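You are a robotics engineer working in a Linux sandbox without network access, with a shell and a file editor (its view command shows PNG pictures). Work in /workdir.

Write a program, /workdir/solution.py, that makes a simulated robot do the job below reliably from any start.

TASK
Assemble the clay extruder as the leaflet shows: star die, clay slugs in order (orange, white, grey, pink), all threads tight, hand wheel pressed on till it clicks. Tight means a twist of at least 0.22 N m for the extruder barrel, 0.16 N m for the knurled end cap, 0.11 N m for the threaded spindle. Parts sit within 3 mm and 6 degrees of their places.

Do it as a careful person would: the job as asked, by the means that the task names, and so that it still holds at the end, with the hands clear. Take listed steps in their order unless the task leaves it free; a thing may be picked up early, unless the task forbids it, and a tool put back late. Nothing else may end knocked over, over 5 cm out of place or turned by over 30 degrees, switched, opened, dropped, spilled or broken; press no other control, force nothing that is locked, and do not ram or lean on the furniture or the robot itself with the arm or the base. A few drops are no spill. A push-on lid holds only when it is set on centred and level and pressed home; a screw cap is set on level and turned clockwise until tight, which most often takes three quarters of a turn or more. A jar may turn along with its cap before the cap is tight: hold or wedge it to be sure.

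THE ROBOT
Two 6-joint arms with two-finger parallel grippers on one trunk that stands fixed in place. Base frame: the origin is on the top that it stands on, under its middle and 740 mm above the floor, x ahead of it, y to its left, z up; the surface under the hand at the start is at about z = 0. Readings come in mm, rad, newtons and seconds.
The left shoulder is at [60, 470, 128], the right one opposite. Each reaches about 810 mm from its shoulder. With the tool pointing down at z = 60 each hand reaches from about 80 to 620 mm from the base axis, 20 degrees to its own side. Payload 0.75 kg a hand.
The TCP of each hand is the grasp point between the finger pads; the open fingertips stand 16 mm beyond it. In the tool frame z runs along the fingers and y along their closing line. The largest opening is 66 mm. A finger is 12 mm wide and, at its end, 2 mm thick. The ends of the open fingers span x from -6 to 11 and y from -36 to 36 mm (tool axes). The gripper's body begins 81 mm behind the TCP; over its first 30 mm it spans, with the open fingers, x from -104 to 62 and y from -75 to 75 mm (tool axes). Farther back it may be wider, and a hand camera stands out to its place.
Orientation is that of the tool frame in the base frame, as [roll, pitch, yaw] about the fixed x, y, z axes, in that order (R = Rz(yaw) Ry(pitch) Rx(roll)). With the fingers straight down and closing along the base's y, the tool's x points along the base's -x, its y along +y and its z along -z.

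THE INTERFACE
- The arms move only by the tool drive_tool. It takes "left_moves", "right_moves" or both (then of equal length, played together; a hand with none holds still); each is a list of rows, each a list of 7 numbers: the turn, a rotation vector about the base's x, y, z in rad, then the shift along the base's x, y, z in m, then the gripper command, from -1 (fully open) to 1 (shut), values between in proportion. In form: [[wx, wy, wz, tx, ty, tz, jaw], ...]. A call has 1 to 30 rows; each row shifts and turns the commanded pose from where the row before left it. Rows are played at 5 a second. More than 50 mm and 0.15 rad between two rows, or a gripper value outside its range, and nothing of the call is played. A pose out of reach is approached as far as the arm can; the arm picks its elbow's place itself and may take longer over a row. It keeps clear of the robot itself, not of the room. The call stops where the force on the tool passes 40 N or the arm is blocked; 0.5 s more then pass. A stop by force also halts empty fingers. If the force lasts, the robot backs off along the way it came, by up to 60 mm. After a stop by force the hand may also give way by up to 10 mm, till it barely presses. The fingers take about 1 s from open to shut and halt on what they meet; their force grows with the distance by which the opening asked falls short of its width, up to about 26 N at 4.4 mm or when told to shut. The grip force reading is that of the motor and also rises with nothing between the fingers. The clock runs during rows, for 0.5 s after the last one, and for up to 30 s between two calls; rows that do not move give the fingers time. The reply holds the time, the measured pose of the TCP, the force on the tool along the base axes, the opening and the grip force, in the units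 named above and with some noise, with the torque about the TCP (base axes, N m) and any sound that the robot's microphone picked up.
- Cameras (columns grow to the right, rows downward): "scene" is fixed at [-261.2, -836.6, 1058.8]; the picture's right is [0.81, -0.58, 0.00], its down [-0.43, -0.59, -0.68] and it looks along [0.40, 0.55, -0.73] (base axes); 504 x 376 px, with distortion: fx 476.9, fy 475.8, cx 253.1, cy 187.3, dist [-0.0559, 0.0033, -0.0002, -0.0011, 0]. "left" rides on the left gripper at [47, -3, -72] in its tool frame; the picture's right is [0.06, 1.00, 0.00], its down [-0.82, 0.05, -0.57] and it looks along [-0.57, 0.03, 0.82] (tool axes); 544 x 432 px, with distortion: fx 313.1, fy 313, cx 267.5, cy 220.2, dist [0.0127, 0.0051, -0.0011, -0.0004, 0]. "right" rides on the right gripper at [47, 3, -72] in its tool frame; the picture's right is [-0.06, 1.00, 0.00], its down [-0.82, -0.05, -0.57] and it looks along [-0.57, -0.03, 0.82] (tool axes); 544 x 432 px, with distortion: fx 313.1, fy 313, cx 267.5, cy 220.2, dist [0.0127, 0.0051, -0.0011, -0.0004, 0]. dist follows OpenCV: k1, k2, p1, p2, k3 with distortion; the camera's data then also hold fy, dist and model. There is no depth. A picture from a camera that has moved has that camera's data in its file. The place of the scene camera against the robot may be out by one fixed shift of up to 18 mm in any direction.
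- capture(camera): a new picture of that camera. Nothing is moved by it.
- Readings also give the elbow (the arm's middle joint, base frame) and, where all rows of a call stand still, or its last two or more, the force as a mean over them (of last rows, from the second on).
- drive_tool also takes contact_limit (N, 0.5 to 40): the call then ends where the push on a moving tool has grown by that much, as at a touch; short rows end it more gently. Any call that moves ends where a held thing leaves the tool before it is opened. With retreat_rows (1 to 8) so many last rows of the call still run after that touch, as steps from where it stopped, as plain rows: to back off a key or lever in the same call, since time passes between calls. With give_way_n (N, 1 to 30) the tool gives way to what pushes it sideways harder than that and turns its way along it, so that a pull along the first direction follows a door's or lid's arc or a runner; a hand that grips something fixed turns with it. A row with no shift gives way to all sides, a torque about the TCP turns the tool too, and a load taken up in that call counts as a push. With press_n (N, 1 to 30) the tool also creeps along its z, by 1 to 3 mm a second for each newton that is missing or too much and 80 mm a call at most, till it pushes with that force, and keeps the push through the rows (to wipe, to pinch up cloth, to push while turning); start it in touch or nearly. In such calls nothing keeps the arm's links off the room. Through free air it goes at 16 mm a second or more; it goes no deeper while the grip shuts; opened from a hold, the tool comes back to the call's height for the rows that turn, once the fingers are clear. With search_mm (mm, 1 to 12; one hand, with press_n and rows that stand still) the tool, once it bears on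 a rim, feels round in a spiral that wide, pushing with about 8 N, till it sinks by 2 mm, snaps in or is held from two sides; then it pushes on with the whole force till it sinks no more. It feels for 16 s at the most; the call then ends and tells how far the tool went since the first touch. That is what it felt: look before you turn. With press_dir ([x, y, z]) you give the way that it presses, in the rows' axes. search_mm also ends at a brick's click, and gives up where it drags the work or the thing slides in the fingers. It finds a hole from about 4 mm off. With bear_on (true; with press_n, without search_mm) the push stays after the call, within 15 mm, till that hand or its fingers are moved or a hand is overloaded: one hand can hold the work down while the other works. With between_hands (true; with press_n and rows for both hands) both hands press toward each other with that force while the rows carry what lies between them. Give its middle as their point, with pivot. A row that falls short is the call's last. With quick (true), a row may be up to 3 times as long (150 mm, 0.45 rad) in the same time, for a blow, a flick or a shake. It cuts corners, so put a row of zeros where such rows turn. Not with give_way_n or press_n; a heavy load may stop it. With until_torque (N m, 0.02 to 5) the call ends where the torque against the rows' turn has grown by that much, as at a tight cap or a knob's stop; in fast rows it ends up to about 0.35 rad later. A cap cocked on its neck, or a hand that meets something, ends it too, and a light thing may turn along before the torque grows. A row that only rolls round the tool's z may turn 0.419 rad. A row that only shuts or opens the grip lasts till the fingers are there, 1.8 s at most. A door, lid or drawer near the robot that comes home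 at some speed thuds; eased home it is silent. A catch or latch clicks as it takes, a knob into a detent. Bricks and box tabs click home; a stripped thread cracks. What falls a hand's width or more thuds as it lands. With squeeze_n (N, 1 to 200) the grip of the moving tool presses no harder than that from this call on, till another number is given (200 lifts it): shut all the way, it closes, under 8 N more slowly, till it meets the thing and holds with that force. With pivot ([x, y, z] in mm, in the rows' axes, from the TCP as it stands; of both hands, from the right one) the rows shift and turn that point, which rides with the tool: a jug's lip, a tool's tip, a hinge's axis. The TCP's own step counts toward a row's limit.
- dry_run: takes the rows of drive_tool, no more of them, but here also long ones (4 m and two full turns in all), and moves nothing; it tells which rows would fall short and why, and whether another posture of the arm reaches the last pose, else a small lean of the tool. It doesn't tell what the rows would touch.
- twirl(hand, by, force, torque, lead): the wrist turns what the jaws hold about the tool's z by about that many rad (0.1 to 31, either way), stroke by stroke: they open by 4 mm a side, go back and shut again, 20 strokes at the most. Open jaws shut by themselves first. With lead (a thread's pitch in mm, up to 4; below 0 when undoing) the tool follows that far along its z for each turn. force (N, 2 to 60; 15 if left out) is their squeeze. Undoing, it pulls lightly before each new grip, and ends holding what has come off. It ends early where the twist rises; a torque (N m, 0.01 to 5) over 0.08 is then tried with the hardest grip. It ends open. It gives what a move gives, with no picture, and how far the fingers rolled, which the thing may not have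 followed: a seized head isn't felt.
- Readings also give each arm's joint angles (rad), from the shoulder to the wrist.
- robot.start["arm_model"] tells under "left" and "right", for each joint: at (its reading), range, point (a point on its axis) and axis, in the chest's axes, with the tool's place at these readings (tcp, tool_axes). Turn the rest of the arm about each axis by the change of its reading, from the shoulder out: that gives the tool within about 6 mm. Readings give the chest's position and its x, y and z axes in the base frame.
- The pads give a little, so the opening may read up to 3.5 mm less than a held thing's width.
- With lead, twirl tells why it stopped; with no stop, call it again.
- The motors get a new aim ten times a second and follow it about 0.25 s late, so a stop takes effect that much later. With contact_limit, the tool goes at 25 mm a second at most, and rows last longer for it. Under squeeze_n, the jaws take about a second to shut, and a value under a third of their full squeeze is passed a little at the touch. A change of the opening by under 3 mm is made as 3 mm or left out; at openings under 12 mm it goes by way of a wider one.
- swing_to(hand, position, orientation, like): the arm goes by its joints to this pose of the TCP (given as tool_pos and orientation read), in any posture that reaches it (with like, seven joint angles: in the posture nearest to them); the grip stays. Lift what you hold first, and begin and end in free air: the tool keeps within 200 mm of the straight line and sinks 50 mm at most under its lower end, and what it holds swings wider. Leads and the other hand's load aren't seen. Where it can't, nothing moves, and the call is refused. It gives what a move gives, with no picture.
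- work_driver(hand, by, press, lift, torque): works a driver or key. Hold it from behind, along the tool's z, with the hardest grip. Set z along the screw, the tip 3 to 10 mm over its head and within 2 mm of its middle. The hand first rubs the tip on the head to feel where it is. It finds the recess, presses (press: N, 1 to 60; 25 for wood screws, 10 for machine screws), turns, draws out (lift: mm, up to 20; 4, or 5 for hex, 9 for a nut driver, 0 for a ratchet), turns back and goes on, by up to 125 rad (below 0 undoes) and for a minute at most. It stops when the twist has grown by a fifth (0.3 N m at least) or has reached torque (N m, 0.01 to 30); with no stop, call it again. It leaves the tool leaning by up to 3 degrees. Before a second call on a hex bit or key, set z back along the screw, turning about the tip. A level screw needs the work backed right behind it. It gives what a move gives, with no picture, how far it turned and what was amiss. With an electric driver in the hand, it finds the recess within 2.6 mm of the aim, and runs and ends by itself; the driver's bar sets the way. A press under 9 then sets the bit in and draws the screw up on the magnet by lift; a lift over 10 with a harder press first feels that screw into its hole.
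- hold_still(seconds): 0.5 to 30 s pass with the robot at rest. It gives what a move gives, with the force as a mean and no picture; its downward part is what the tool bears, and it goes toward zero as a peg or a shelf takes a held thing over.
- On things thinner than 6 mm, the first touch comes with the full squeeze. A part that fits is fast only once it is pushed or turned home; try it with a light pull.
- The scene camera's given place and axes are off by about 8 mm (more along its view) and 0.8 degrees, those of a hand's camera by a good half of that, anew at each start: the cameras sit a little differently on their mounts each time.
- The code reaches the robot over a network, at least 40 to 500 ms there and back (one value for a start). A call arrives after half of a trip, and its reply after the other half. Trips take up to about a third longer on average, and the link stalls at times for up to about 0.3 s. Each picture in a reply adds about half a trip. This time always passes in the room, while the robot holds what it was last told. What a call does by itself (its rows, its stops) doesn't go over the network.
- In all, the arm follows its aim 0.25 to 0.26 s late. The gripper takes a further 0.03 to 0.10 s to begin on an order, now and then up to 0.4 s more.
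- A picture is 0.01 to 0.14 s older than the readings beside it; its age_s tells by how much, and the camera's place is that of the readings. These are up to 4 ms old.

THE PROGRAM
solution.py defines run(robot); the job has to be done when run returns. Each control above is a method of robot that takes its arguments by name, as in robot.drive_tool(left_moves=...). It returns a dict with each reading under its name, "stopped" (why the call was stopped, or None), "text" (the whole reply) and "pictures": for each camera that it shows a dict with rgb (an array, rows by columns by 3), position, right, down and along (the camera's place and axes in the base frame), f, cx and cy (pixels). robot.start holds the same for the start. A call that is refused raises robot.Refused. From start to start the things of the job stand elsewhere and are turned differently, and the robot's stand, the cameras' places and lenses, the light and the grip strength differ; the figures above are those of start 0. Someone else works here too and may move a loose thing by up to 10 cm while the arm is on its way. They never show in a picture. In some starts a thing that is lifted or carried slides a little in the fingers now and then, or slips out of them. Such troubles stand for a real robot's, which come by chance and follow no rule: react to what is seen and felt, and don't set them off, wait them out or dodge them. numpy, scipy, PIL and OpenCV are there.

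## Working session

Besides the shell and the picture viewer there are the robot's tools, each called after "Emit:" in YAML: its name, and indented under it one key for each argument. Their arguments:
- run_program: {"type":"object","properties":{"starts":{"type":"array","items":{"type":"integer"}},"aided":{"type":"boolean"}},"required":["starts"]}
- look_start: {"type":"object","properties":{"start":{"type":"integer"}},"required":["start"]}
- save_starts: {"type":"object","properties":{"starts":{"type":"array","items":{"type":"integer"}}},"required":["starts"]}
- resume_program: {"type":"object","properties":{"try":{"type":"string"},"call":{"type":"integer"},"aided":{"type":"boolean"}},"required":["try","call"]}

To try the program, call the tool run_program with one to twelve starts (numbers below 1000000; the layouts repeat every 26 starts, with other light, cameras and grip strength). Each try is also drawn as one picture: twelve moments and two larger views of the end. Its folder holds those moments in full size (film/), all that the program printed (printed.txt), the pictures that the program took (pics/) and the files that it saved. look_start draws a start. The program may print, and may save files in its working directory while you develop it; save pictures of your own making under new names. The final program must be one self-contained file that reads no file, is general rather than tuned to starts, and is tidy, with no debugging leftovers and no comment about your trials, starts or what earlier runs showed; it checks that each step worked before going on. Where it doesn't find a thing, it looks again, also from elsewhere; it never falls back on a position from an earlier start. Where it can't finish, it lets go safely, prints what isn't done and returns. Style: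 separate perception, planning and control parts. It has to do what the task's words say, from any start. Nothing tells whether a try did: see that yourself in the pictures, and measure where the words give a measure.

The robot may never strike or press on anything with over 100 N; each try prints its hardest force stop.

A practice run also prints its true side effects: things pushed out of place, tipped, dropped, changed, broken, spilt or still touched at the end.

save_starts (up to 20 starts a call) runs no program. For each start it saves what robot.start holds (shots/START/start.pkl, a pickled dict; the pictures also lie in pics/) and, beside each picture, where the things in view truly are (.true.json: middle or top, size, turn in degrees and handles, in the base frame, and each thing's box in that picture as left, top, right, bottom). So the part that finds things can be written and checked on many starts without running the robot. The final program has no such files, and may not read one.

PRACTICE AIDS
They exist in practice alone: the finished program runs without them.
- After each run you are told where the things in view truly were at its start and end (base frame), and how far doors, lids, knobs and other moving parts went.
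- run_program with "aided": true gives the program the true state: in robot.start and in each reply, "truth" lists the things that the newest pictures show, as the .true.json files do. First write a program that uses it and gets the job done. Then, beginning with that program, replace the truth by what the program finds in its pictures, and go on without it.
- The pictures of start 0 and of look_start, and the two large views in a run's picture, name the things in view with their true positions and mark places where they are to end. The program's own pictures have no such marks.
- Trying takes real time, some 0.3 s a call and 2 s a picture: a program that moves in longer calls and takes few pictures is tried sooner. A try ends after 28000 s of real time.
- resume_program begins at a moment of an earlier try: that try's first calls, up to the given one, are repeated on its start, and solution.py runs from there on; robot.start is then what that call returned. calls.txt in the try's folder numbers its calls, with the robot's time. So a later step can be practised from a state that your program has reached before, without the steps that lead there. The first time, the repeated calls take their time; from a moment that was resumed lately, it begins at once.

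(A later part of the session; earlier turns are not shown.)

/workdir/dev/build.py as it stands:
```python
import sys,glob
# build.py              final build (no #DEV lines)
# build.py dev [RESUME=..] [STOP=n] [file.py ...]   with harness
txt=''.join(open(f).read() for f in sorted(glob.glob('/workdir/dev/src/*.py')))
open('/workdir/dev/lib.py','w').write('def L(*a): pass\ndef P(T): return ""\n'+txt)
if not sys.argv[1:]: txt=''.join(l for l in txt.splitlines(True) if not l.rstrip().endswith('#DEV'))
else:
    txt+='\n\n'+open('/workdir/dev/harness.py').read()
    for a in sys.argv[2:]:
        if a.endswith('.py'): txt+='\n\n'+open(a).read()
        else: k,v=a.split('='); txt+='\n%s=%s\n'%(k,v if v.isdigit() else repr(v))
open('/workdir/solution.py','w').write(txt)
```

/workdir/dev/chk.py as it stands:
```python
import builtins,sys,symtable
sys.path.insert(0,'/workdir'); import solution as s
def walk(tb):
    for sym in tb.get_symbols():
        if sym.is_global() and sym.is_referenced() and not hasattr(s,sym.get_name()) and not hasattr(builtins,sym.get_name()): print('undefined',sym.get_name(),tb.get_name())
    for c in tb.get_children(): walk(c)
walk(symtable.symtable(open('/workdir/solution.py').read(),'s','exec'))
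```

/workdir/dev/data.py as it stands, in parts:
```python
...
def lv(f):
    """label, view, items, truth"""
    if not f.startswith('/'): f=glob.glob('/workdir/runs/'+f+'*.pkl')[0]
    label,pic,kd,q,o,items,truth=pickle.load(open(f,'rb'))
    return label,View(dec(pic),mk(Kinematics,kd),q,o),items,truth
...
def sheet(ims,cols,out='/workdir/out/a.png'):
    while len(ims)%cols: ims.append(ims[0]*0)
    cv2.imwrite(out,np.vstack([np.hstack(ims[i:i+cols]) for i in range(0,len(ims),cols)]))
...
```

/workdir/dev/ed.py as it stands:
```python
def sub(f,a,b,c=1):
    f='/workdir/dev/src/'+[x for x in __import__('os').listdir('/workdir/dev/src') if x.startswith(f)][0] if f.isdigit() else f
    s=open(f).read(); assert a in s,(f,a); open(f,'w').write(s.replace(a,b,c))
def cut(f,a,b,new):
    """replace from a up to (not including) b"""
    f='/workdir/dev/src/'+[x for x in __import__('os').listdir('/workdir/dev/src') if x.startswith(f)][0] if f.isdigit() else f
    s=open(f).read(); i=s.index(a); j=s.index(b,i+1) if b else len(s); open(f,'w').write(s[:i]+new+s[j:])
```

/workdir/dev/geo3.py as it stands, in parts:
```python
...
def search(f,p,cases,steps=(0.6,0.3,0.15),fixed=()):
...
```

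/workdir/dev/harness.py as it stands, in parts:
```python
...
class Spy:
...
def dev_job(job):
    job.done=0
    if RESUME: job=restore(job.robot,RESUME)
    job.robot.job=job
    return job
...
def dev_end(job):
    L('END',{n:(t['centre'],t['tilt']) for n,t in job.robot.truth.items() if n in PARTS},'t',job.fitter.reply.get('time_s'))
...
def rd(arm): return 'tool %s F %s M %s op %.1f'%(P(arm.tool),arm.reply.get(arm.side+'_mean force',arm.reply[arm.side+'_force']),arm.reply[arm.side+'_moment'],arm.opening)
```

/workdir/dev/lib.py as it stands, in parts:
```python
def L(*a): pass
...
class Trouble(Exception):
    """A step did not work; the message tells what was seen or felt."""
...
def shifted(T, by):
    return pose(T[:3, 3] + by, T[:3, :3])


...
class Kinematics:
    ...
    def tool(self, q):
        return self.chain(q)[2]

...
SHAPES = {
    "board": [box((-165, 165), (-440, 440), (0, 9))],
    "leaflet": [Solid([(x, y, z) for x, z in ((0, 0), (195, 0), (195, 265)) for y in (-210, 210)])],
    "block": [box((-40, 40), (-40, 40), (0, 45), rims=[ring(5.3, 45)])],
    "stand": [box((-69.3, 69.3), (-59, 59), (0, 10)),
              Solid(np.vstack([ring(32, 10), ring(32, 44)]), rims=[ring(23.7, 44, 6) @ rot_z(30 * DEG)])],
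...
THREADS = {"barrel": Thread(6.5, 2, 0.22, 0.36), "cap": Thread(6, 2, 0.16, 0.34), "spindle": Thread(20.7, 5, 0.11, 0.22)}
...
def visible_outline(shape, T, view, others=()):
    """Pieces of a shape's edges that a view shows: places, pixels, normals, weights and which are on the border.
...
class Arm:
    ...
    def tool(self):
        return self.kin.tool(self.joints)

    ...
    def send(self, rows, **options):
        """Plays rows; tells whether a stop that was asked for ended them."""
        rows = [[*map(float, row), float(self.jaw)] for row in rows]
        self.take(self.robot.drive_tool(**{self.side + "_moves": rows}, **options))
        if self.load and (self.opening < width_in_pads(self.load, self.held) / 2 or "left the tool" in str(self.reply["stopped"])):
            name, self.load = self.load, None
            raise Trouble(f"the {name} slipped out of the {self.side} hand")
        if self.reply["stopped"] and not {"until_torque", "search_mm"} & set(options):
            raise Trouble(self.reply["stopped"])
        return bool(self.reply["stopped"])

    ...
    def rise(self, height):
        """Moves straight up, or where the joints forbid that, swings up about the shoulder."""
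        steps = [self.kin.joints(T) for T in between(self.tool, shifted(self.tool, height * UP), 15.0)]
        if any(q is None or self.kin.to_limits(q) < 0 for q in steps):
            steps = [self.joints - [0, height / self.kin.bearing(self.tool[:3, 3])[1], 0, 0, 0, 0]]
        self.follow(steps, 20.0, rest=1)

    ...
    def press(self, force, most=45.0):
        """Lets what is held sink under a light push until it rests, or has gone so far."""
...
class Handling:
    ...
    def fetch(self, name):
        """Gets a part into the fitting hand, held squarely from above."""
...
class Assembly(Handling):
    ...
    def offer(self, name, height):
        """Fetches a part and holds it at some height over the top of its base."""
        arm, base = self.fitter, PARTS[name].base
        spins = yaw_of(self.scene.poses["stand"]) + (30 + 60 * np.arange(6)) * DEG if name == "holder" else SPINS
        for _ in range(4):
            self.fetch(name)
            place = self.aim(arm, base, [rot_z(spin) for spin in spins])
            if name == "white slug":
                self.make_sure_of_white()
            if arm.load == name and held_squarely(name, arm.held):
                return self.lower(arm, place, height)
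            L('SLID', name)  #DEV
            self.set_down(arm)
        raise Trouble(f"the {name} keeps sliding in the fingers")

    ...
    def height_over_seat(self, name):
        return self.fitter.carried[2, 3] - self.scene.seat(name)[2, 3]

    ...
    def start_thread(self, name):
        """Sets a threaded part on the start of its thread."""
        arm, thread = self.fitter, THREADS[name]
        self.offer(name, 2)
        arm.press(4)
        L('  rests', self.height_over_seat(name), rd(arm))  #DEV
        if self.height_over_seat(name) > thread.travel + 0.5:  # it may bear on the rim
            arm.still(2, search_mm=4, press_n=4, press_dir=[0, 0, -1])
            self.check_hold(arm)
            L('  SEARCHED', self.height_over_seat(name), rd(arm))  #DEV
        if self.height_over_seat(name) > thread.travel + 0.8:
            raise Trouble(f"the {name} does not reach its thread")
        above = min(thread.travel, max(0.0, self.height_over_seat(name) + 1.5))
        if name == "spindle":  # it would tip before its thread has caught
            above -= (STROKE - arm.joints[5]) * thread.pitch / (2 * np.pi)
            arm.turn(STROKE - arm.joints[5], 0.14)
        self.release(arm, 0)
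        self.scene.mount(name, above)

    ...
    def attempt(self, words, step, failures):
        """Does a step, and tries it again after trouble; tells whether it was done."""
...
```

Emit:
resume_program:
  try: "052_start63"
  call: 735
  aided: true

```text
start 63: the program ran to its end; ended at 1830 s after 53 calls; force stops 0; side effects: none; picture: runs/053_start63/film.png
truly, at the start (base frame, mm): cast extruder stand middle [345.0, 63.0, 31.0], turned 0.0 degrees; six-sided die holder middle [291.0, 160.0, 27.0], turned -90.0 degrees; star die middle [216.0, 66.0, 14.0], turned 172.0 degrees; orange clay slug middle [275.0, -274.0, 17.0], turned -27.0 degrees; white clay slug middle [320.0, -159.0, 17.0], turned 124.0 degrees; grey clay slug middle [199.0, 17.0, 14.0], turned -29.0 degrees; pink clay slug middle [471.0, -183.0, 17.0], turned -27.0 degrees; extruder piston middle [346.0, -340.0, 18.0], turned 117.0 degrees; extruder barrel middle [469.0, -16.0, 26.0], turned -176.0 degrees; knurled end cap middle [473.0, -107.0, 21.0], turned 101.0 degrees; threaded spindle middle [450.0, -353.0, 20.0], turned -34.0 degrees; hand wheel middle [406.0, 337.0, 19.0], turned -126.0 degrees; extruder ware board middle [371.0, 0.0, 5.0], turned -90.0 degrees; spindle block middle [441.0, -270.0, 32.0], turned -90.0 degrees; square die middle [291.0, 325.0, 14.0], turned -90.0 degrees; clay extruder leaflet middle [644.0, 0.0, 133.0], turned -90.0 degrees
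truly, at the end (base frame, mm): cast extruder stand middle [299.0, -156.0, 31.0], turned 17.0 degrees; grey clay slug middle [298.0, -155.0, 103.0], turned -121.0 degrees; extruder piston middle [346.0, -342.0, 18.0], turned 117.0 degrees; extruder barrel middle [299.0, -156.0, 110.0], turned 60.0 degrees; threaded spindle middle [450.0, -355.0, 20.0], turned -13.0 degrees; hand wheel middle [405.0, 335.0, 19.0], turned -126.0 degrees; square die middle [290.0, 323.0, 14.0], turned -90.0 degrees; spindle block middle [440.0, -273.0, 32.0], turned -91.0 degrees; sealed red paint pot middle [666.0, -427.0, 31.0], turned -78.0 degrees; terracotta pinch bowl middle [666.0, 503.0, 26.0], turned -90.0 degrees
Not done: put the piston in; screw the cap tight; screw the spindle tight; press the hand wheel on
```

```bash
cd /workdir/dev && python3 sm.py 052 | cut -c1-200
```

```text
052_start61 done 13 t 1300.4 relay 7 setdown 6 push 1 flip 0 surv 0 near 2 tw 0.36 0.34 0.23 tube 0/.93 -6/.82 -1/.85 -2/.80 -1/.80 -3/.78 wheel 
052_start62 done 13 t 1361.1 relay 10 setdown 10 push 1 flip 0 surv 0 near 1 tw 0.36 0.41 0.24 tube 0/.96 -4/.85 -2/.87 -1/.87 -1/.79 -3/.72 wheel 
052_start63 done 7 t 1714.3 relay 17 setdown 13 push 1 flip 3 surv 1 near 2 tw 0.36 tube 1/.89 -6/.76 -4/.73 wheel 
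      TROUBLE seat the die holder the fingers closed to 0 mm, which is not the width of the holder
      TROUBLE seat the die holder the holder slipped out of the right hand
      #350 HEARD thud
      TROUBLE screw the barrel tight the barrel slipped out of the right hand
      #442 HEARD thud
      TROUBLE screw the barrel tight the barrel slipped out of the right hand
      TROUBLE screw the barrel tight the barrel slipped out of the right hand
      TROUBLE put the grey slug in no hand can take the grey slug where it lies
      TROUBLE put the grey slug in no hand can take the grey slug where it lies
      TROUBLE put the grey slug in no hand can take the grey slug where it lies
      TROUBLE put the grey slug in no hand can take the grey slug where it lies
      TROUBLE put the grey slug in no hand can take the grey slug where it lies
   => Not done: put the grey slug in; put the pink slug in; put the piston in; screw the cap tight; screw the spindl
052_start64 done 13 t 1449.8 relay 13 setdown 10 push 1 flip 0 surv 0 near 2 tw 0.36 0.45 0.28 tube 2/.94 -5/.82 -5/.79 0/.82 -1/.78 0/.71 wheel 
      TROUBLE screw the cap tight the cap slipped out of the right hand
      TROUBLE screw the spindle tight the spindle slipped out of the right hand
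052_start65 done 13 t 1768.0 relay 9 setdown 10 push 1 flip 1 surv 2 near 3 tw 0.41 0.37 0.35 tube 2/.94 -3/.79 -3/.77 -2/.73 -1/.77 -1/.79 wheel 
      TROUBLE seat the die holder the holder slipped out of the left hand
      TROUBLE seat the die holder the holder slipped out of the right hand
      SLID barrel
      SLID cap
      SLID spindle
052_start66 done 13 t 1335.7 relay 9 setdown 10 push 1 flip 1 surv 0 near 1 tw 0.40 0.43 0.27 tube 1/.92 0/.80 -1/.85 -1/.84 0/.79 -2/.79 wheel 
052_start67 done 13 t 1351.9 relay 7 setdown 7 push 1 flip 0 surv 0 near 1 tw 0.40 0.41 0.33 tube 1/.96 -3/.86 -4/.87 -2/.84 -1/.82 -2/.65 wheel 
      TROUBLE screw the barrel tight the barrel slipped out of the right hand
052_start68 done 13 t 1683.0 relay 13 setdown 14 push 2 flip 2 surv 0 near 3 tw 0.36 0.45 0.22 tube 2/.95 -2/.81 -2/.84 -1/.81 0/.79 -2/.78 wheel 
      TROUBLE screw the barrel tight the barrel is not on the holder
      #513 HEARD thud
052_start69 done 13 t 1159.5 relay 7 setdown 8 push 1 flip 1 surv 0 near 1 tw 0.37 0.35 0.33 tube 1/.93 -2/.87 -2/.87 -3/.80 -2/.76 -2/.76 wheel 
052_start70 done 13 t 1396.6 relay 8 setdown 9 push 1 flip 1 surv 0 near 1 tw 0.29 0.34 0.24 tube 3/.92 -6/.75 -2/.80 -2/.75 0/.74 0/.71 wheel 
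052_start71 done 13 t 1408.8 relay 10 setdown 10 push 1 flip 1 surv 0 near 2 tw 0.41 0.41 0.24 tube 2/.94 -4/.79 -3/.80 -1/.80 -1/.76 -1/.75 wheel 
052_start72 done 13 t 1687.8 relay 9 setdown 10 push 1 flip 1 surv 0 near 1 tw 0.36 0.40 0.26 tube 3/.95 -5/.84 -4/.77 -1/.75 -1/.70 -1/.68 wheel 
      TROUBLE screw the barrel tight the barrel slipped out of the left hand
      #372 HEARD thud
      TROUBLE put the grey slug in the grey slug slipped out of the right hand
```

```bash
cd /workdir/dev && grep -v "settle\|fits " ../runs/052_start68/log.txt | awk '/CHECKPOINT s04/,/CHECKPOINT s05/' | cut -c1-210
```

```text
CHECKPOINT s04 call 173 t 334.6 cpu 32 04:50:10
DONE put the star die in
relay barrel tool [469.7 150.8  31.8] tilt 34.9 yaw 67.2 held [-46.1   0.   39.4] tilt 55.0 yaw 180.0 58
hover barrel left [478.1 183.8  74.7] tilt 34.3 yaw 67.8 seen [451.9  94.3  25.9] tilt 89.9 yaw -112.8 moved [ 5.7  -0.81 -0.01] q 0.00 
FOUND shift 0 barrel q0.62 !! at [431. 151.  26.]
relay barrel tool [423.9 134.   28.6] tilt 35.2 yaw 67.6 held [52.1  0.  39.4] tilt 55.0 yaw 180.0 58
hover barrel left [413.2 105.8  75. ] tilt 34.9 yaw 67.0 seen [449.7 196.1  26.4] tilt 89.8 yaw 69.6 moved [ 0.87  1.65 -0.02] q 0.62 
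  gripped 33.4 25.0 held [51.7  0.7 38.8] tilt 54.7 yaw -179.9 
  in hand [51.4  0.3 38.4] tilt 54.8 yaw -180.0 [-0.82 -0.   -0.58] 0.67 opening 33.4 at [448.4 196.9  69. ] tilt 89.7 yaw 108.8 
set down barrel standing [250.   0.   9.] tilt 0.0 yaw 29.9 [248.6  -1.   73.1] tilt 54.8 yaw -149.9
  in hand [51.5  0.3 38.3] tilt 54.9 yaw -180.0 [-0.82 -0.   -0.57] 0.72 opening 33.4 at [251.   -0.2  45.4] tilt 0.7 yaw 31.0 
hover barrel right [250.7   1.3 146.7] tilt 0.8 yaw -114.7 seen [250.4  -1.2   9. ] tilt 0.0 yaw 66.1 moved [-0.08  0.68 -0.02] q 0.71 
  gripped 33.4 23.3 held [ 1.6  0.6 88. ] tilt 0.1 yaw 179.8 
  in hand [ 0.7 -0.1 87. ] tilt 0.1 yaw 179.8 [ 0.  0. -1.] 0.51 opening 33.4 at [250.9  -4.3  47.1] tilt 1.4 yaw 66.1 
  in hand [ 0.6 -0.  86.9] tilt 0.1 yaw 179.8 [ 0.  0. -1.] 0.64 opening 33.4 at [ 256.3 -123.9  104.5] tilt 1.1 yaw 59.9 
  aim holder [ 292.9 -154.2   36.3] tilt 0.0 yaw 2.7 moved [-0.42 -0.03 -0.68] 0.76 
  in hand [ 0.6 -0.  86.8] tilt 0.1 yaw 179.8 [ 0. -0. -1.] 0.62 opening 33.4 at [ 294.8 -153.7   87. ] tilt 0.6 yaw 59.6 
  lowered tool [ 293.6 -153.5  159.2] tilt 0.4 yaw -120.2 F [0.4, 0.5, 0.4] M [-0.06, 0.06, 0.03] op 33.4
  rests -0.3412021113066146 tool [ 293.6 -153.6  149.5] tilt 0.2 yaw -120.3 F [-0.44, -0.03, 4.66] M [0.05, -0.02, -0.02] op 33.4
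  gauge barrel [ 0.52 -0.29 -0.18] was 1.2 0.65 
  stroke 4.9860123246112495 False tool [ 292.1 -154.   146.8] tilt 0.9 yaw 90.4 F [0.0, 2.1, 0.2] M [-0.04, 0.04, 0.02] op 32.9
  gauge barrel [-0.58 -0.22  0.09] was 0.0 0.67 
  stroke 4.971238487532641 False tool [ 290.8 -154.   146.8] tilt 0.7 yaw 90.8 F [-0.3, -1.0, 1.2] M [0.05, 0.07, 0.05] op 33.8
  gauge barrel [-1.45 -0.52 -0.14] was 0.0 0.65 
  stroke 5.001438519853069 False tool [ 292.1 -152.   147.8] tilt 0.5 yaw 90.8 F [0.6, 0.5, 2.4] M [0.01, -0.02, 0.06] op 32.9
TURN OVER barrel 
  in hand [-2.7 -0.2 -9. ] tilt 2.3 yaw -91.4 [0.04 0.01 1.  ] 0.53 opening 32.7 at [ 290.3 -157.4  194.2] tilt 1.6 yaw -178.1 
set down barrel as held [ 110.9 -118.3   95.6] tilt 2.3 yaw -13.6 [ 110.  -120.9   86.6] tilt 0.0 yaw -105.0
  in hand [-2.6 -0.3 -9.4] tilt 2.1 yaw -91.4 [0.04 0.01 1.  ] 0.60 opening 32.7 at [ 111.9 -116.6  131.7] tilt 3.2 yaw -13.7 
relay barrel tool [ 110.1 -115.5   37.8] tilt 37.3 yaw -109.3 held [ 37.4   0.  -44.1] tilt 35.0 yaw 0.0 58
hover barrel right [121.4 -82.9  82. ] tilt 36.8 yaw -109.5 seen [ 108.2 -119.8   95.2] tilt 2.3 yaw -111.2 moved [-1.2  -1.3  -0.39] q 0.45 
  gripped 32.7 25.8 held [ 37.4   0.4 -43.2] tilt 35.0 yaw -0.3 
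  in hand [ 37.5  -0.3 -43.3] tilt 35.0 yaw -0.3 [-0.57  0.01  0.82] 0.49 opening 32.7 at [ 107.8 -120.5  137.4] tilt 2.9 yaw -109.2 
set down barrel lying [ 105.7 -219.2   17.1] tilt 90.0 yaw 30.8 [ 134.7 -268.2   22.9] tilt 55.0 yaw 119.4
  in hand [ 37.5   0.2 -43.3] tilt 35.0 yaw -0.3 [-0.57  0.    0.82] 0.49 opening 32.7 at [ 106.5 -216.7   55.5] tilt 89.5 yaw -8.1 
relay barrel tool [ 136.8 -271.    22.9] tilt 35.0 yaw -59.0 held [-46.1   0.   39.4] tilt 55.0 yaw 180.0 58
hover barrel right [ 154.1 -298.    72.5] tilt 34.9 yaw -58.4 seen [ 105.5 -219.2   17.1] tilt 90.0 yaw -148.8 moved [-0.5  -0.12 -0.03] q 0.49 
  gripped 32.5 25.6 held [-46.4   0.7  39.1] tilt 54.9 yaw -179.7 
  in hand [-46.   -0.1  38.4] tilt 55.1 yaw -179.6 [ 0.82  0.   -0.57] 0.60 opening 32.5 at [ 101.3 -221.4   60.4] tilt 90.0 yaw 76.0 
set down barrel standing [ 430. -180.    9.] tilt 0.0 yaw 104.7 [ 428.6 -174.9   68.7] tilt 55.1 yaw -74.9
  in hand [-46.   -0.   38.6] tilt 55.0 yaw -179.6 [ 0.82 -0.   -0.57] 0.61 opening 32.5 at [ 430.5 -180.2   35.8] tilt 0.5 yaw 104.1 
hover barrel right [ 428.3 -176.3  154.7] tilt 0.6 yaw -147.6 seen [ 428.6 -179.2    9.1] tilt 0.0 yaw 33.1 moved [-0.38 -0.9   0.11] q 0.70 
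  gripped 33.6 22.9 held [ 1.8 -0.6 88.4] tilt 0.1 yaw 180.0 
  in hand [ 0.9 -0.1 87.9] tilt 0.1 yaw 179.9 [ 0. -0. -1.] 0.55 opening 33.4 at [ 427.7 -180.9   45.9] tilt 1.1 yaw 32.4 
  in hand [ 0.9 -0.1 87.7] tilt 0.1 yaw 179.9 [ 0.  0. -1.] 0.61 opening 33.4 at [ 256.7 -125.3  103. ] tilt 0.8 yaw 60.1 
  aim holder [ 292.1 -154.2   36.5] tilt 0.0 yaw 2.7 moved [-0.76 -0.04 -0.55] 0.75 
  in hand [ 0.9 -0.2 87.6] tilt 0.2 yaw 180.0 [ 0.  0. -1.] 0.60 opening 33.4 at [ 293.  -153.9   86.8] tilt 0.5 yaw 60.0 
  lowered tool [ 292.9 -153.7  162.1] tilt 0.3 yaw -120.2 F [0.1, 0.8, 0.9] M [-0.03, 0.04, -0.01] op 33.4
  rests 7.198917422695544 tool [ 292.8 -153.1  157.8] tilt 0.3 yaw -120.1 F [-0.79, -0.7, 4.9] M [0.06, -0.01, 0.0] op 33.4
  in hand [-2.  -0.9 88.2] tilt 1.0 yaw 179.9 [ 0.01  0.01 -1.  ] 0.43 opening 33.1 at [ 292.7 -155.2   65.4] tilt 0.5 yaw 59.8 
  SEARCHED 2.428212402461014 tool [ 291.7 -155.8  153.6] tilt 0.7 yaw -120.3 F [-0.58, -0.73, 4.7] M [-0.04, 0.05, 0.05] op 33.1
  gauge barrel [1.58 1.62 2.38] was 3.9 0.16 
TROUBLE screw the barrel tight the barrel is not on the holder 
FOUND shift 0 stand q0.76 !! at [ 291. -153.   31.]; block q0.97 !! at [ 434. -274.   31.]; cap q0.87 !! at [ 270. -264.   21.]; orange slug q0.73 !! at [ 100. -184.    8.]; pink slug q0.81 !! at [454. -88.  17
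relay barrel tool [ 152.3 -194.1   23. ] tilt 34.9 yaw 90.9 held [-46.1   0.   39.4] tilt 55.0 yaw 180.0 46
hover barrel left [ 153.4 -163.4   65.1] tilt 34.2 yaw 91.1 seen [ 153.3 -254.8   15.7] tilt 89.9 yaw -83.4 moved [-0.02 -0.27 -1.27] q 0.52 
  gripped 33.2 23.9 held [-47.3   0.2  38.2] tilt 55.1 yaw -179.9 
  in hand [-47.4  -0.2  40.3] tilt 55.3 yaw 179.9 [ 0.82  0.01 -0.57] 0.52 opening 33.2 at [ 150.4 -254.8   44.2] tilt 88.9 yaw -69.7 
set down barrel standing [250.  -0.   9.] tilt 0.0 yaw -150.2 [244.6  -2.8  70.9] tilt 55.3 yaw 30.4
  in hand [-46.7   0.1  40. ] tilt 55.2 yaw 179.9 [ 0.82  0.   -0.57] 0.62 opening 33.2 at [248.8  -4.1  58.6] tilt 2.3 yaw -150.6 
hover barrel right [250.  -0. 147.] tilt 1.0 yaw -114.3 seen [249.6   1.3   9.1] tilt 0.0 yaw 66.0 moved [-0.31  0.57  0.09] q 0.72 
  gripped 32.9 25.3 held [ 2.8 -0.4 87.8] tilt 0.4 yaw -179.7 
  in hand [ 2.5 -0.1 87.5] tilt 0.3 yaw -179.7 [-0.  0. -1.] 0.52 opening 32.9 at [248.   -3.9  44.4] tilt 1.8 yaw 65.3 
  in hand [ 2.4 -0.2 87.5] tilt 0.3 yaw -179.7 [-0.  0. -1.] 0.64 opening 32.9 at [ 256.2 -122.3  104.9] tilt 1.1 yaw 60.3 
  aim holder [ 292.5 -154.2   36.6] tilt 0.0 yaw 2.3 moved [ 1.64 -1.43 -0.37] 0.74 
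  in hand [ 2.5 -0.2 87.4] tilt 0.3 yaw -179.7 [-0.  0. -1.] 0.62 opening 32.9 at [ 291.9 -152.9   86.9] tilt 0.7 yaw 60.1 
  lowered tool [ 293.3 -152.9  161. ] tilt 0.4 yaw -120.0 F [0.8, 1.0, 0.4] M [-0.04, 0.02, -0.02] op 32.9
  rests -0.34326460632384226 tool [ 293.7 -152.8  150.1] tilt 0.5 yaw -119.8 F [-0.47, 0.49, 4.9] M [-0.07, -0.01, 0.0] op 32.7
  gauge barrel [ 0.43  0.06 -0.42] was 1.2 0.67 
  stroke 4.982165736282559 False tool [ 291.1 -152.6  147.1] tilt 0.5 yaw 91.2 F [-0.1, -0.4, 1.5] M [0.1, -0.1, 0.04] op 33.8
  gauge barrel [-0.46 -0.02 -0.25] was 0.0 0.63 
  stroke 4.998238931439044 False tool [ 292.5 -154.2  147.1] tilt 0.7 yaw 90.0 F [0.8, 1.7, 2.5] M [0.08, 0.09, 0.06] op 32.9
  gauge barrel [ 0.56 -0.1  -0.38] was 0.0 0.66 
  stroke 4.970416303068998 False tool [ 292.2 -155.6  147.9] tilt 0.2 yaw 90.8 F [-0.4, -1.4, 1.7] M [0.04, 0.09, 0.05] op 33.8
TURN OVER barrel 
  in hand [-0.6 -0.2 -9.2] tilt 2.6 yaw -91.5 [0.04 0.01 1.  ] 0.54 opening 33.4 at [ 291.3 -157.7  193.6] tilt 1.4 yaw -178.0 
set down barrel as held [271.3  21.6 104.6] tilt 2.6 yaw -28.5 [270.9  21.2  95.4] tilt 0.0 yaw -120.0
  in hand [-0.4 -0.2 -9.6] tilt 2.5 yaw -91.5 [0.04 0.01 1.  ] 0.48 opening 33.4 at [272.5  22.1 140.3] tilt 3.0 yaw -28.8 
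relay barrel tool [266.8  15.8  47.3] tilt 32.5 yaw 43.7 held [ 37.4   0.  -44.1] tilt 35.0 yaw 0.0 58
hover barrel left [240.8  -2.9  90.6] tilt 32.5 yaw 43.5 seen [270.4  17.  104.2] tilt 2.6 yaw 43.4 moved [-1.81 -4.45 -0.46] q 0.36 
  gripped 32.7 26.1 held [ 37.5   0.  -43.8] tilt 35.1 yaw -0.2 
  in hand [ 35.9   0.2 -43. ] tilt 35.5 yaw -0.2 [-0.58 -0.    0.81] 0.50 opening 32.7 at [271.2  16.7 145.6] tilt 2.8 yaw 43.8 
set down barrel lying [311.2  63.6  26.1] tilt 90.0 yaw 119.8 [262.7  35.9  30.4] tilt 54.5 yaw 30.2
  in hand [ 36.1   0.4 -43.7] tilt 35.3 yaw -0.2 [-0.58 -0.    0.82] 0.63 opening 32.7 at [311.9  66.3  62.5] tilt 89.9 yaw 111.1 
relay barrel tool [254.1  30.6  28.5] tilt 35.0 yaw 29.5 held [52.1  0.  39.4] tilt 55.0 yaw 180.0 58
hover barrel left [228.4  14.   79. ] tilt 34.9 yaw 28.9 seen [311.1  63.6  25.4] tilt 90.0 yaw 119.6 moved [ 0.35  0.55 -0.65] q 0.50 
  gripped 32.5 25.4 held [52.2  1.  39.3] tilt 55.0 yaw -180.0 
  in hand [51.9  0.2 38.9] tilt 55.1 yaw 179.9 [-0.82 -0.   -0.57] 0.63 opening 32.5 at [310.7  65.6  63. ] tilt 89.6 yaw 102.3 
set down barrel standing [250.  -0.   9.] tilt 0.0 yaw 30.0 [248.2  -1.2  73.8] tilt 55.1 yaw -149.9
  in hand [51.8  0.2 38.9] tilt 55.2 yaw 180.0 [-0.82 -0.   -0.57] 0.70 opening 32.5 at [250.5  -0.4  42. ] tilt 0.5 yaw 31.2 
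hover barrel right [250.1  -0.9 145.9] tilt 0.6 yaw -114.0 seen [249.9  -0.6   9. ] tilt 0.0 yaw 66.0 moved [-0.6   0.64  0.01] q 0.71 
  gripped 33.1 23.5 held [ 1.3 -0.9 86.7] tilt 0.1 yaw -179.8 
  in hand [ 1.2  0.2 86.1] tilt 0.2 yaw -179.8 [-0. -0. -1.] 0.48 opening 33.1 at [248.4  -4.6  44.6] tilt 1.2 yaw 65.7 
  in hand [ 0.4  0.1 86.2] tilt 0.5 yaw -179.8 [ 0.01 -0.   -1.  ] 0.63 opening 33.1 at [ 257.8 -122.8  104.9] tilt 1.2 yaw 60.3 
  aim holder [ 292.4 -154.2   36.3] tilt 0.0 yaw 2.3 moved [-0.13 -0.08 -0.65] 0.73 
  in hand [ 0.2  0.1 86.1] tilt 0.5 yaw -179.8 [ 0.01 -0.   -1.  ] 0.61 opening 33.1 at [ 291.3 -153.7   86.2] tilt 0.5 yaw 59.9 
  lowered tool [ 292.9 -153.8  158.7] tilt 0.6 yaw -120.2 F [-0.6, 0.7, 0.3] M [-0.03, 0.03, 0.05] op 33.1
  rests 4.8875352010924615 tool [ 293.  -153.4  154. ] tilt 0.5 yaw -120.3 F [-0.48, 0.81, 4.47] M [0.04, 0.0, 0.03] op 32.7
  gauge barrel [0.41 0.22 5.74] was 6.4 0.62 
  stroke 4.985202960017169 False tool [ 291.5 -155.   152.6] tilt 0.4 yaw 90.7 F [-0.6, -0.4, 0.1] M [-0.05, 0.13, 0.05] op 33.8
  gauge barrel [0.1  0.46 3.91] was 4.2 0.65 
  stroke 4.977158230213261 False tool [ 291.4 -154.2  148.7] tilt 0.8 yaw 91.3 F [-0.3, 0.8, 0.3] M [0.07, 0.02, 0.1] op 32.9
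  gauge barrel [0.28 0.32 2.43] was 2.3 0.64 
  stroke 4.983321054682362 False tool [ 291.9 -154.5  148.9] tilt 0.7 yaw 90.8 F [1.1, 1.0, 2.0] M [-0.07, 0.05, 0.07] op 33.8
  gauge barrel [0.32 0.59 1.17] was 0.8 0.67 
  stroke 4.291311965815784 True tool [ 292.6 -154.2  148.2] tilt 0.1 yaw 129.7 F [0.7, 1.8, -0.1] M [-0.05, 0.0, -0.1] op 34.0
  gauge barrel [ 0.1   0.54 -0.46] was 0.0 0.69 
  twists [-0.03  0.02  0.02  0.25  0.38  0.36] friction 0.07 most 0.36 
CHECKPOINT s05 call 497 t 1031.0 cpu 57 05:01:53
```

```bash
cd /workdir/dev && grep -n -A3 "search_mm" ../runs/052_start68/raw.txt | cut -c1-600; ls ../runs/052_start68 | grep -i "barrel\|^w" | tr '\n' ' '; grep -c search_mm ../runs/052_start*/raw.txt | tr '\n' ' '; grep -h "rests\|SEARCHED" ../runs/052_start*/log.txt | awk '{printf "%s %.1f; ", $1,$2}'
```

```text
4979:# 292 drive_tool {'search_mm': 4, 'press_n': 4, 'press_dir': [0, 0, -1]} [('right_moves', 2)]
4980-time_s: 598.2
4981-left_tool_pos: [320.0, 497.0, 274.4]
4982-left_orientation: [3.105, 0.019, -3.129]
v027_hover_barrel.pkl v029_hover_barrel.pkl v030_held_barrel.pkl v031_held_barrel.pkl v032_hover_barrel.pkl v033_held_barrel.pkl v034_held_barrel.pkl v035_aim_barrel.pkl v036_held_barrel.pkl v037_gauge_barrel.pkl v038_gauge_barrel.pkl v039_gauge_barrel.pkl v040_held_barrel.pkl v041_held_barrel.pkl v042_hover_barrel.pkl v043_held_barrel.pkl v044_held_barrel.pkl v045_hover_barrel.pkl v046_held_barrel.pkl v047_held_barrel.pkl v048_hover_barrel.pkl v049_held_barrel.pkl v050_held_barrel.pkl v051_aim_barrel.pkl v052_held_barrel.pkl v053_held_barrel.pkl v054_gauge_barrel.pkl v056_hover_barrel.pkl v057_held_barrel.pkl v058_held_barrel.pkl v059_hover_barrel.pkl v060_held_barrel.pkl v061_held_barrel.pkl v062_aim_barrel.pkl v063_held_barrel.pkl v064_gauge_barrel.pkl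 v065_gauge_barrel.pkl v066_gauge_barrel.pkl v067_held_barrel.pkl v068_held_barrel.pkl v069_hover_barrel.pkl v070_held_barrel.pkl v071_held_barrel.pkl v072_hover_barrel.pkl v073_held_barrel.pkl v074_held_barrel.pkl v075_hover_barrel.pkl v076_held_barrel.pkl v077_held_barrel.pkl v078_aim_barrel.pkl v079_held_barrel.pkl v080_gauge_barrel.pkl v081_gauge_barrel.pkl v082_gauge_barrel.pkl v083_gauge_barrel.pkl v084_gauge_barrel.pkl w001_survey.pkl w009_near.pkl w011_near.pkl w028_near.pkl w055_recover.pkl ../runs/052_start61/raw.txt:0 ../runs/052_start62/raw.txt:0 ../runs/052_start63/raw.txt:0 ../runs/052_start64/raw.txt:0 ../runs/052_start65/raw.txt:0 ../runs/052_start66/raw.txt:0 ../runs/052_start67/raw.txt:0 ../runs/052_start68/raw.txt:1 ../runs/052_start69/raw.txt:0 ../runs/052_start70/raw.txt:0 ../runs/052_start71/raw.txt:0 ../runs/052_start72/raw.txt:0 rests 4.9; rests 4.3; rests 19.0; rests 5.6; rests 4.8; rests 19.6; rests -0.3; rests -0.8; rests -0.8; rests 5.3; rests 6.3; rests 5.5; rests 20.6; rests -0.1; rests 6.1; rests 5.2; rests 19.7; rests -0.1; rests 6.2; rests 5.1; rests 20.0; rests 5.4; rests 4.9; rests 19.8; rests -0.3; rests 7.2; SEARCHED 2.4; rests -0.3; rests 4.9; rests 4.5; rests 19.6; rests -0.7; rests 5.3; rests 4.8; rests 19.5; rests -0.1; rests 6.2; rests 5.0; rests 19.6; rests 0.2; rests 6.0; rests 4.7; rests 19.7; rests 0.5; rests 6.0; rests 3.8; rests 20.1; 
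```

```bash
cd /workdir/dev && sed -n 4980,5002p ../runs/052_start68/raw.txt | cut -c1-500 | grep -v "^left"; cat > t12.py <<'EOF'
from data import *
ims=[]
for f in ('v052','v053','v054'):
    l,v,items,t=lv('052_start68/'+f); n,T=items[0]
    uv=visible_outline(SHAPES[n],T,v)[1]
    im=v.rgb[...,::-1].copy()
    im2=im.copy()
    for p in uv: cv2.circle(im2,tuple(np.round(p).astype(int)),1,(0,0,255),-1)
    ims.append(im2)
sheet(ims,3)
EOF
python3 t12.py
```

```text
time_s: 598.2
right_tool_pos: [295.1, -148.2, 154.6]
right_orientation: [3.13, 0.026, -2.15]
right_force: [-2.8, -4.1, 3.8]
right_mean force: [-0.58, -0.73, 4.7]
right_moment: [-0.04, 0.05, 0.05]
right_gripper_width: 33.1
right_grasp_force: 21.2
right_joint angles: [0.932, 0.138, 0.0, 1.644, 0.014, 1.335, -0.063]
right_elbow: [120.1, -390.0, 417.0]
right joints allow a turn about the tool's z of: [2.967, -2.967]
the right tool went since the first touch: [-1.1, -2.7, -4.1]
chest position: [0.1, -0.0, 128.0]
chest axes: [[1.0, 0.0, 0.0], [0.0, 1.0, 0.0], [0.0, 0.0, 1.0]]
```

View /workdir/out/a.png

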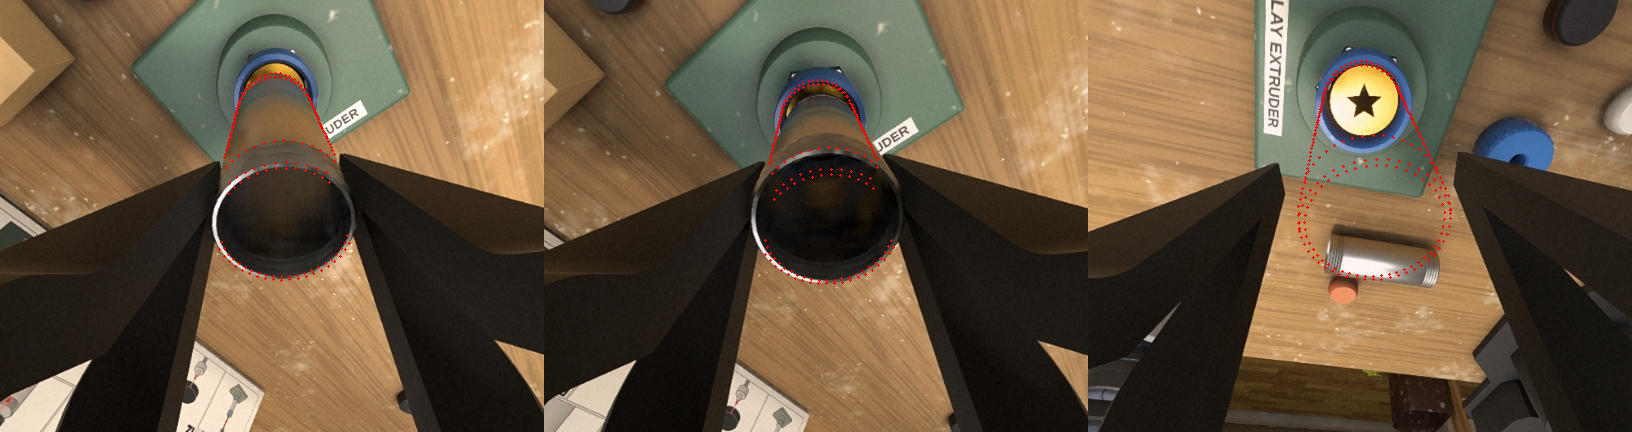

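```bash
cd /workdir/dev && cat > t13.py <<'EOF'
import glob,re,numpy as np
rows={}
for f in sorted(glob.glob('/workdir/runs/04[0-9]_*/log.txt')+glob.glob('/workdir/runs/05[2-9]_*/log.txt')):
    aim=None; held=None; ls=open(f).read().splitlines()
    for i,l in enumerate(ls):
        m=re.match(r'  aim (\w+) .*moved \[(.*?)\]',l)
        if m: aim=(m.group(1),float(m.group(2).split()[2]))
        m=re.match(r'  in hand \[(.*?)\]',l)
        if m: held=float(m.group(1).split()[2])
        m=re.match(r'  rests (\S+)',l)
        if m and aim:
            g=next((re.search(r'\[(.*?)\]',x).group(1).split()[2] for x in ls[i+1:i+6] if x.startswith('  gauge')),'nan')
            rows.setdefault(aim[0],[]).append((float(m.group(1)),aim[1],held,float(g),f[14:25]))
for k,r in rows.items():
    a=np.array([x[:4] for x in r]); ok=(a[:,0]>3)&(a[:,0]<{'holder':7,'barrel':7,'cap':22}[k])
    print(k,len(r),'raw %.2f sd %.2f'%(a[ok,0].mean(),a[ok,0].std()),'corr %.2f sd %.2f'%((a[ok,0]-a[ok,1]).mean(),(a[ok,0]-a[ok,1]).std()),'gauge %.2f sd %.2f'%(np.nanmean(a[ok,3]),np.nanstd(a[ok,3])))
    print('   coef',np.linalg.lstsq(np.c_[np.ones(ok.sum()),a[ok,1],a[ok,2]-a[ok,2].mean()],a[ok,0],rcond=None)[0])
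    print('   top',[(round(x[0],1),x[1],x[2],x[3],x[4]) for x in sorted(r,reverse=True)[:7]])
    if k=='holder':
        z=a[:,0]<3; print('   wrong way raw %.2f sd %.2f corr %.2f sd %.2f'%(a[z,0].mean(),a[z,0].std(),(a[z,0]-a[z,1]).mean(),(a[z,0]-a[z,1]).std()))
EOF
python3 t13.py
```

```text
holder 96 raw 5.80 sd 0.57 corr 6.40 sd 0.58 gauge 5.93 sd 0.41
   coef [ 5.92307554  0.20673834 -0.11704346]
   top [(10.7, -0.5, 83.9, nan, '040_start8/'), (7.7, -0.88, 86.3, 5.83, '049_start29'), (7.5, -1.33, 86.2, 4.58, '040_start8/'), (7.2, -0.55, 87.6, 2.38, '052_start68'), (6.9, -0.9, 87.4, 5.71, '049_start41'), (6.8, -0.3, 85.6, 6.96, '045_start27'), (6.7, -0.36, 84.6, 6.38, '040_start13')]
   wrong way raw -0.64 sd 0.90 corr 0.11 sd 0.73
barrel 42 raw 4.87 sd 0.49 corr 4.90 sd 0.39 gauge 4.95 sd 0.51
   coef [ 4.89228722  0.8667923  -0.15638499]
   top [(10.3, -0.24, 21.4, nan, '049_start41'), (10.3, -0.25, 22.7, nan, '049_start41'), (10.3, -0.54, 20.8, nan, '049_start41'), (10.2, -0.35, 21.5, nan, '049_start41'), (5.8, 0.51, 22.5, 5.44, '049_start49'), (5.6, 0.69, 21.8, 6.11, '045_start27'), (5.5, -0.07, 21.9, 5.13, '045_start31')]
cap 38 raw 19.81 sd 0.52 corr 20.63 sd 0.38 gauge 17.74 sd 0.53
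   coef [ 2.08098944e+01  1.21271858e+00 -7.11307198e-03]
   top [(20.7, -0.27, 93.8, 18.62, '049_start49'), (20.7, -0.51, 94.9, 18.52, '040_start16'), (20.6, -0.41, 97.9, 18.46, '052_start64'), (20.5, -0.66, 93.6, 18.39, '045_start38'), (20.5, -0.85, 95.1, 18.09, '049_start40'), (20.3, -0.75, 95.3, 17.82, '049_start39'), (20.2, -0.53, 94.2, 18.01, '049_start45')]
```

```bash
cd /workdir/dev && cat > e2.py <<'EOF'
from ed import *
cut('90','''        """Sets a threaded part on the start of its thread."""''','''        above = min(thread.travel, max(''','''        """Sets a threaded part on the start of its thread. One that rests too high, on the rim, is aimed anew."""
        arm, thread = self.fitter, THREADS[name]
        for slack in (0.4, 0.8, 1.2):
            self.offer(name, 2)
            arm.press(4)
            L('  rests', self.height_over_seat(name), rd(arm))  #DEV
            if self.height_over_seat(name) < thread.travel + slack:
                break
            arm.rise(35)
        else:
            raise Trouble(f"the {name} does not reach its thread")
''')
sub('90','''            self.fetch(name)
            place = self.aim(''','''            if arm.load != name:
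                self.fetch(name)
            place = self.aim(''')
sub('70','''not {"until_torque", "search_mm"} & set(options):''','''"until_torque" not in options:''')
EOF
python3 e2.py; python3 build.py dev; python3 chk.py | grep -v " top$"; cat q3.py; grep CHECKPOINT ../runs/052_start68/log.txt | head -5
```

```text
def run(robot):
    robot=Spy(robot); job=dev_job(Assembly(robot)); arm=job.fitter; sc=job.scene; n='barrel'
    job.fetch(n)
    for e in ((0,0),(2.5,0),(0,2.5),(-3,0),(0,-3.5),(1.8,0)):
        place=job.aim(arm,'holder',[rot_z(s) for s in SPINS])
        if not held_squarely(n,arm.held):
            job.set_down(arm); job.fetch(n); place=job.aim(arm,'holder',[rot_z(s) for s in SPINS])
        tool=place@inverse(arm.held); p2=shifted(place,tool[:3,:3]@[*e,0])
        job.lower(arm,p2,2.0)
        def st(tag): L('==',e,tag,np.round(tool[:3,:3].T@(arm.carried-place)[:3,3]*[1,1,-1],1),'over %.1f'%job.height_over_seat(n),'tilt %.1f'%np.degrees(tilt_of(arm.carried)),rd(arm),tr(job,n),tr(job,'holder'),arm.reply['time_s'])
        arm.press(4); job.robot.capture(camera=arm.side); st('pressed')
        arm.still(2,search_mm=4,press_n=4,press_dir=[0,0,-1]); L(arm.reply['text'][:400].split('time_s')[0]); job.robot.capture(camera=arm.side); st('searched')
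        job.check_hold(arm); st('seen')
        arm.glide(shifted(arm.tool,25*UP))
CHECKPOINT s01 call 34 t 27.7 cpu 25 04:45:39
CHECKPOINT s02 call 110 t 214.5 cpu 30 04:48:12
CHECKPOINT s03 call 151 t 295.1 cpu 32 04:49:28
CHECKPOINT s04 call 173 t 334.6 cpu 32 04:50:10
CHECKPOINT s05 call 497 t 1031.0 cpu 57 05:01:53
```

```bash
cd /workdir/dev && cat > q5.py <<'EOF'
def run(robot):
    robot=Spy(robot); job=dev_job(Assembly(robot)); arm=job.fitter
    offs=[(2.6,0),(0,2.6)]
    real=job.lower
    def lower(a,place,h):
        if a.load=='barrel' and offs and a is arm:
            place=shifted(place,arm.tool[:3,:3]@[*offs.pop(0),0]); L('OFFSET')
        real(a,place,h)
    job.lower=lower
    job.attempt('barrel',partial(job.screw_in,'barrel'),(Trouble,robot.Refused))
    dev_end(job)
EOF
python3 build.py dev RESUME=052_start68/s04 q5.py; cat q4.py
```

```text
import dataclasses
FLIP={'holder':([turned([(22,18.2),(22,1),(21.2,0)],rims=[(19,0)])],dict(side_holds=(10,))),
 'cap':([turned([(22.3,23),(22.3,1.5),(21.3,0)],rims=[(6.6,0),(18.95,23)])],dict(side_holds=(11,))),
 'wheel':([turned([(27,19),(27,5.8),(22,2),(5,0)])],dict(side_holds=(11,))),
 'piston':(SHAPES['piston'],dict(either_way_up=False))}
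_h=height_of
def run(robot):
    global height_of,attitudes
    robot=Spy(robot); job=dev_job(Assembly(robot)); job.get_bearings(); sc=job.scene
    H={n:_h(n) for n in SHAPES}; height_of=lambda n:H[n]; _att=attitudes
    k=int(abs(robot.start['left_tool_pos'][0])*10)%3
    for n in (['holder','wheel','cap'],['wheel','piston','holder'],['cap','holder','wheel'])[k]:
        S,Pt=SHAPES[n],PARTS[n]
        try:
            SHAPES[n]=FLIP[n][0]; PARTS[n]=dataclasses.replace(Pt,**FLIP[n][1]); holds.cache_clear()
            sc.poses[n]=upended(n,sc.poses[n])
            if n=='piston': attitudes=lambda s,m,T,sl:[(T,(sl,sl,.5,0,0,0),1.0)] if m=='piston' and on_end(T) else _att(s,m,T,sl)
            for i in range(5):
                if tilt_of(sc.poses[n])<.1: break
                job.relay(n)
        except Trouble as t: L('TROUBLE fake',n,t)
        SHAPES[n],PARTS[n]=S,Pt; holds.cache_clear(); attitudes=_att
        def step():
            job.recover(); L('== flipped',n,P(sc.poses[n]) if n in sc.poses else None,sc.poses[n][:3,2] if n in sc.poses else None,tr(job,n))
            job.fetch(n); L('== fetched',n,tr(job,n)); job.set_down(job.fitter)
        for i in range(2):
            try: step(); break
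            except Trouble as t: L('TROUBLE',n,t)
    job.let_go(); dev_end(job)
```

Emit:
resume_program:
  try: "052_start68"
  call: 173
  aided: true

```text
start 68: the program ran to its end; ended at 695 s after 170 calls; force stops 0; side effects: none; picture: runs/054_start68/film.png
truly, at the start (base frame, mm): cast extruder stand middle [355.0, 166.0, 31.0], turned 174.0 degrees; six-sided die holder middle [133.0, 183.0, 18.0], turned -95.0 degrees; star die middle [241.0, 61.0, 14.0], turned -16.0 degrees; orange clay slug middle [240.0, -135.0, 17.0], turned -72.0 degrees; white clay slug middle [320.0, -321.0, 17.0], turned -126.0 degrees; grey clay slug middle [124.0, -27.0, 8.0], turned 121.0 degrees; pink clay slug middle [461.0, -84.0, 17.0], turned 35.0 degrees; extruder piston middle [356.0, -254.0, 18.0], turned -155.0 degrees; extruder barrel middle [470.0, 142.0, 26.0], turned 137.0 degrees; knurled end cap middle [362.0, -169.0, 21.0], turned 50.0 degrees; threaded spindle middle [487.0, -358.0, 20.0], turned -47.0 degrees; hand wheel middle [360.0, 332.0, 19.0], turned -52.0 degrees; spindle block middle [441.0, -270.0, 32.0], turned -90.0 degrees; extruder ware board middle [371.0, 0.0, 5.0], turned -90.0 degrees; square die middle [291.0, 325.0, 14.0], turned -90.0 degrees; clay extruder leaflet middle [644.0, 0.0, 133.0], turned -90.0 degrees
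truly, at the end (base frame, mm): cast extruder stand middle [299.0, -153.0, 31.0], turned -178.0 degrees; six-sided die holder middle [299.0, -153.0, 55.0], turned -120.0 degrees; star die middle [299.0, -152.0, 58.0], turned -75.0 degrees; orange clay slug middle [177.0, -178.0, 8.0], turned -58.0 degrees; white clay slug middle [320.0, -323.0, 17.0], turned -126.0 degrees; grey clay slug middle [124.0, -27.0, 8.0], turned 121.0 degrees; pink clay slug middle [461.0, -86.0, 17.0], turned 35.0 degrees; extruder barrel middle [299.0, -153.0, 110.0], turned 47.0 degrees; knurled end cap middle [277.0, -262.0, 21.0], turned 47.0 degrees; threaded spindle middle [488.0, -360.0, 20.0], turned -34.0 degrees; hand wheel middle [360.0, 330.0, 19.0], turned -52.0 degrees; spindle block middle [441.0, -272.0, 32.0], turned -90.0 degrees; extruder ware board middle [371.0, -2.0, 5.0], turned -90.0 degrees; square die middle [291.0, 323.0, 14.0], turned -90.0 degrees; clay extruder leaflet middle [644.0, 0.0, 133.0], turned -90.0 degrees; terracotta pinch bowl middle [666.0, 503.0, 26.0], turned -90.0 degrees
```

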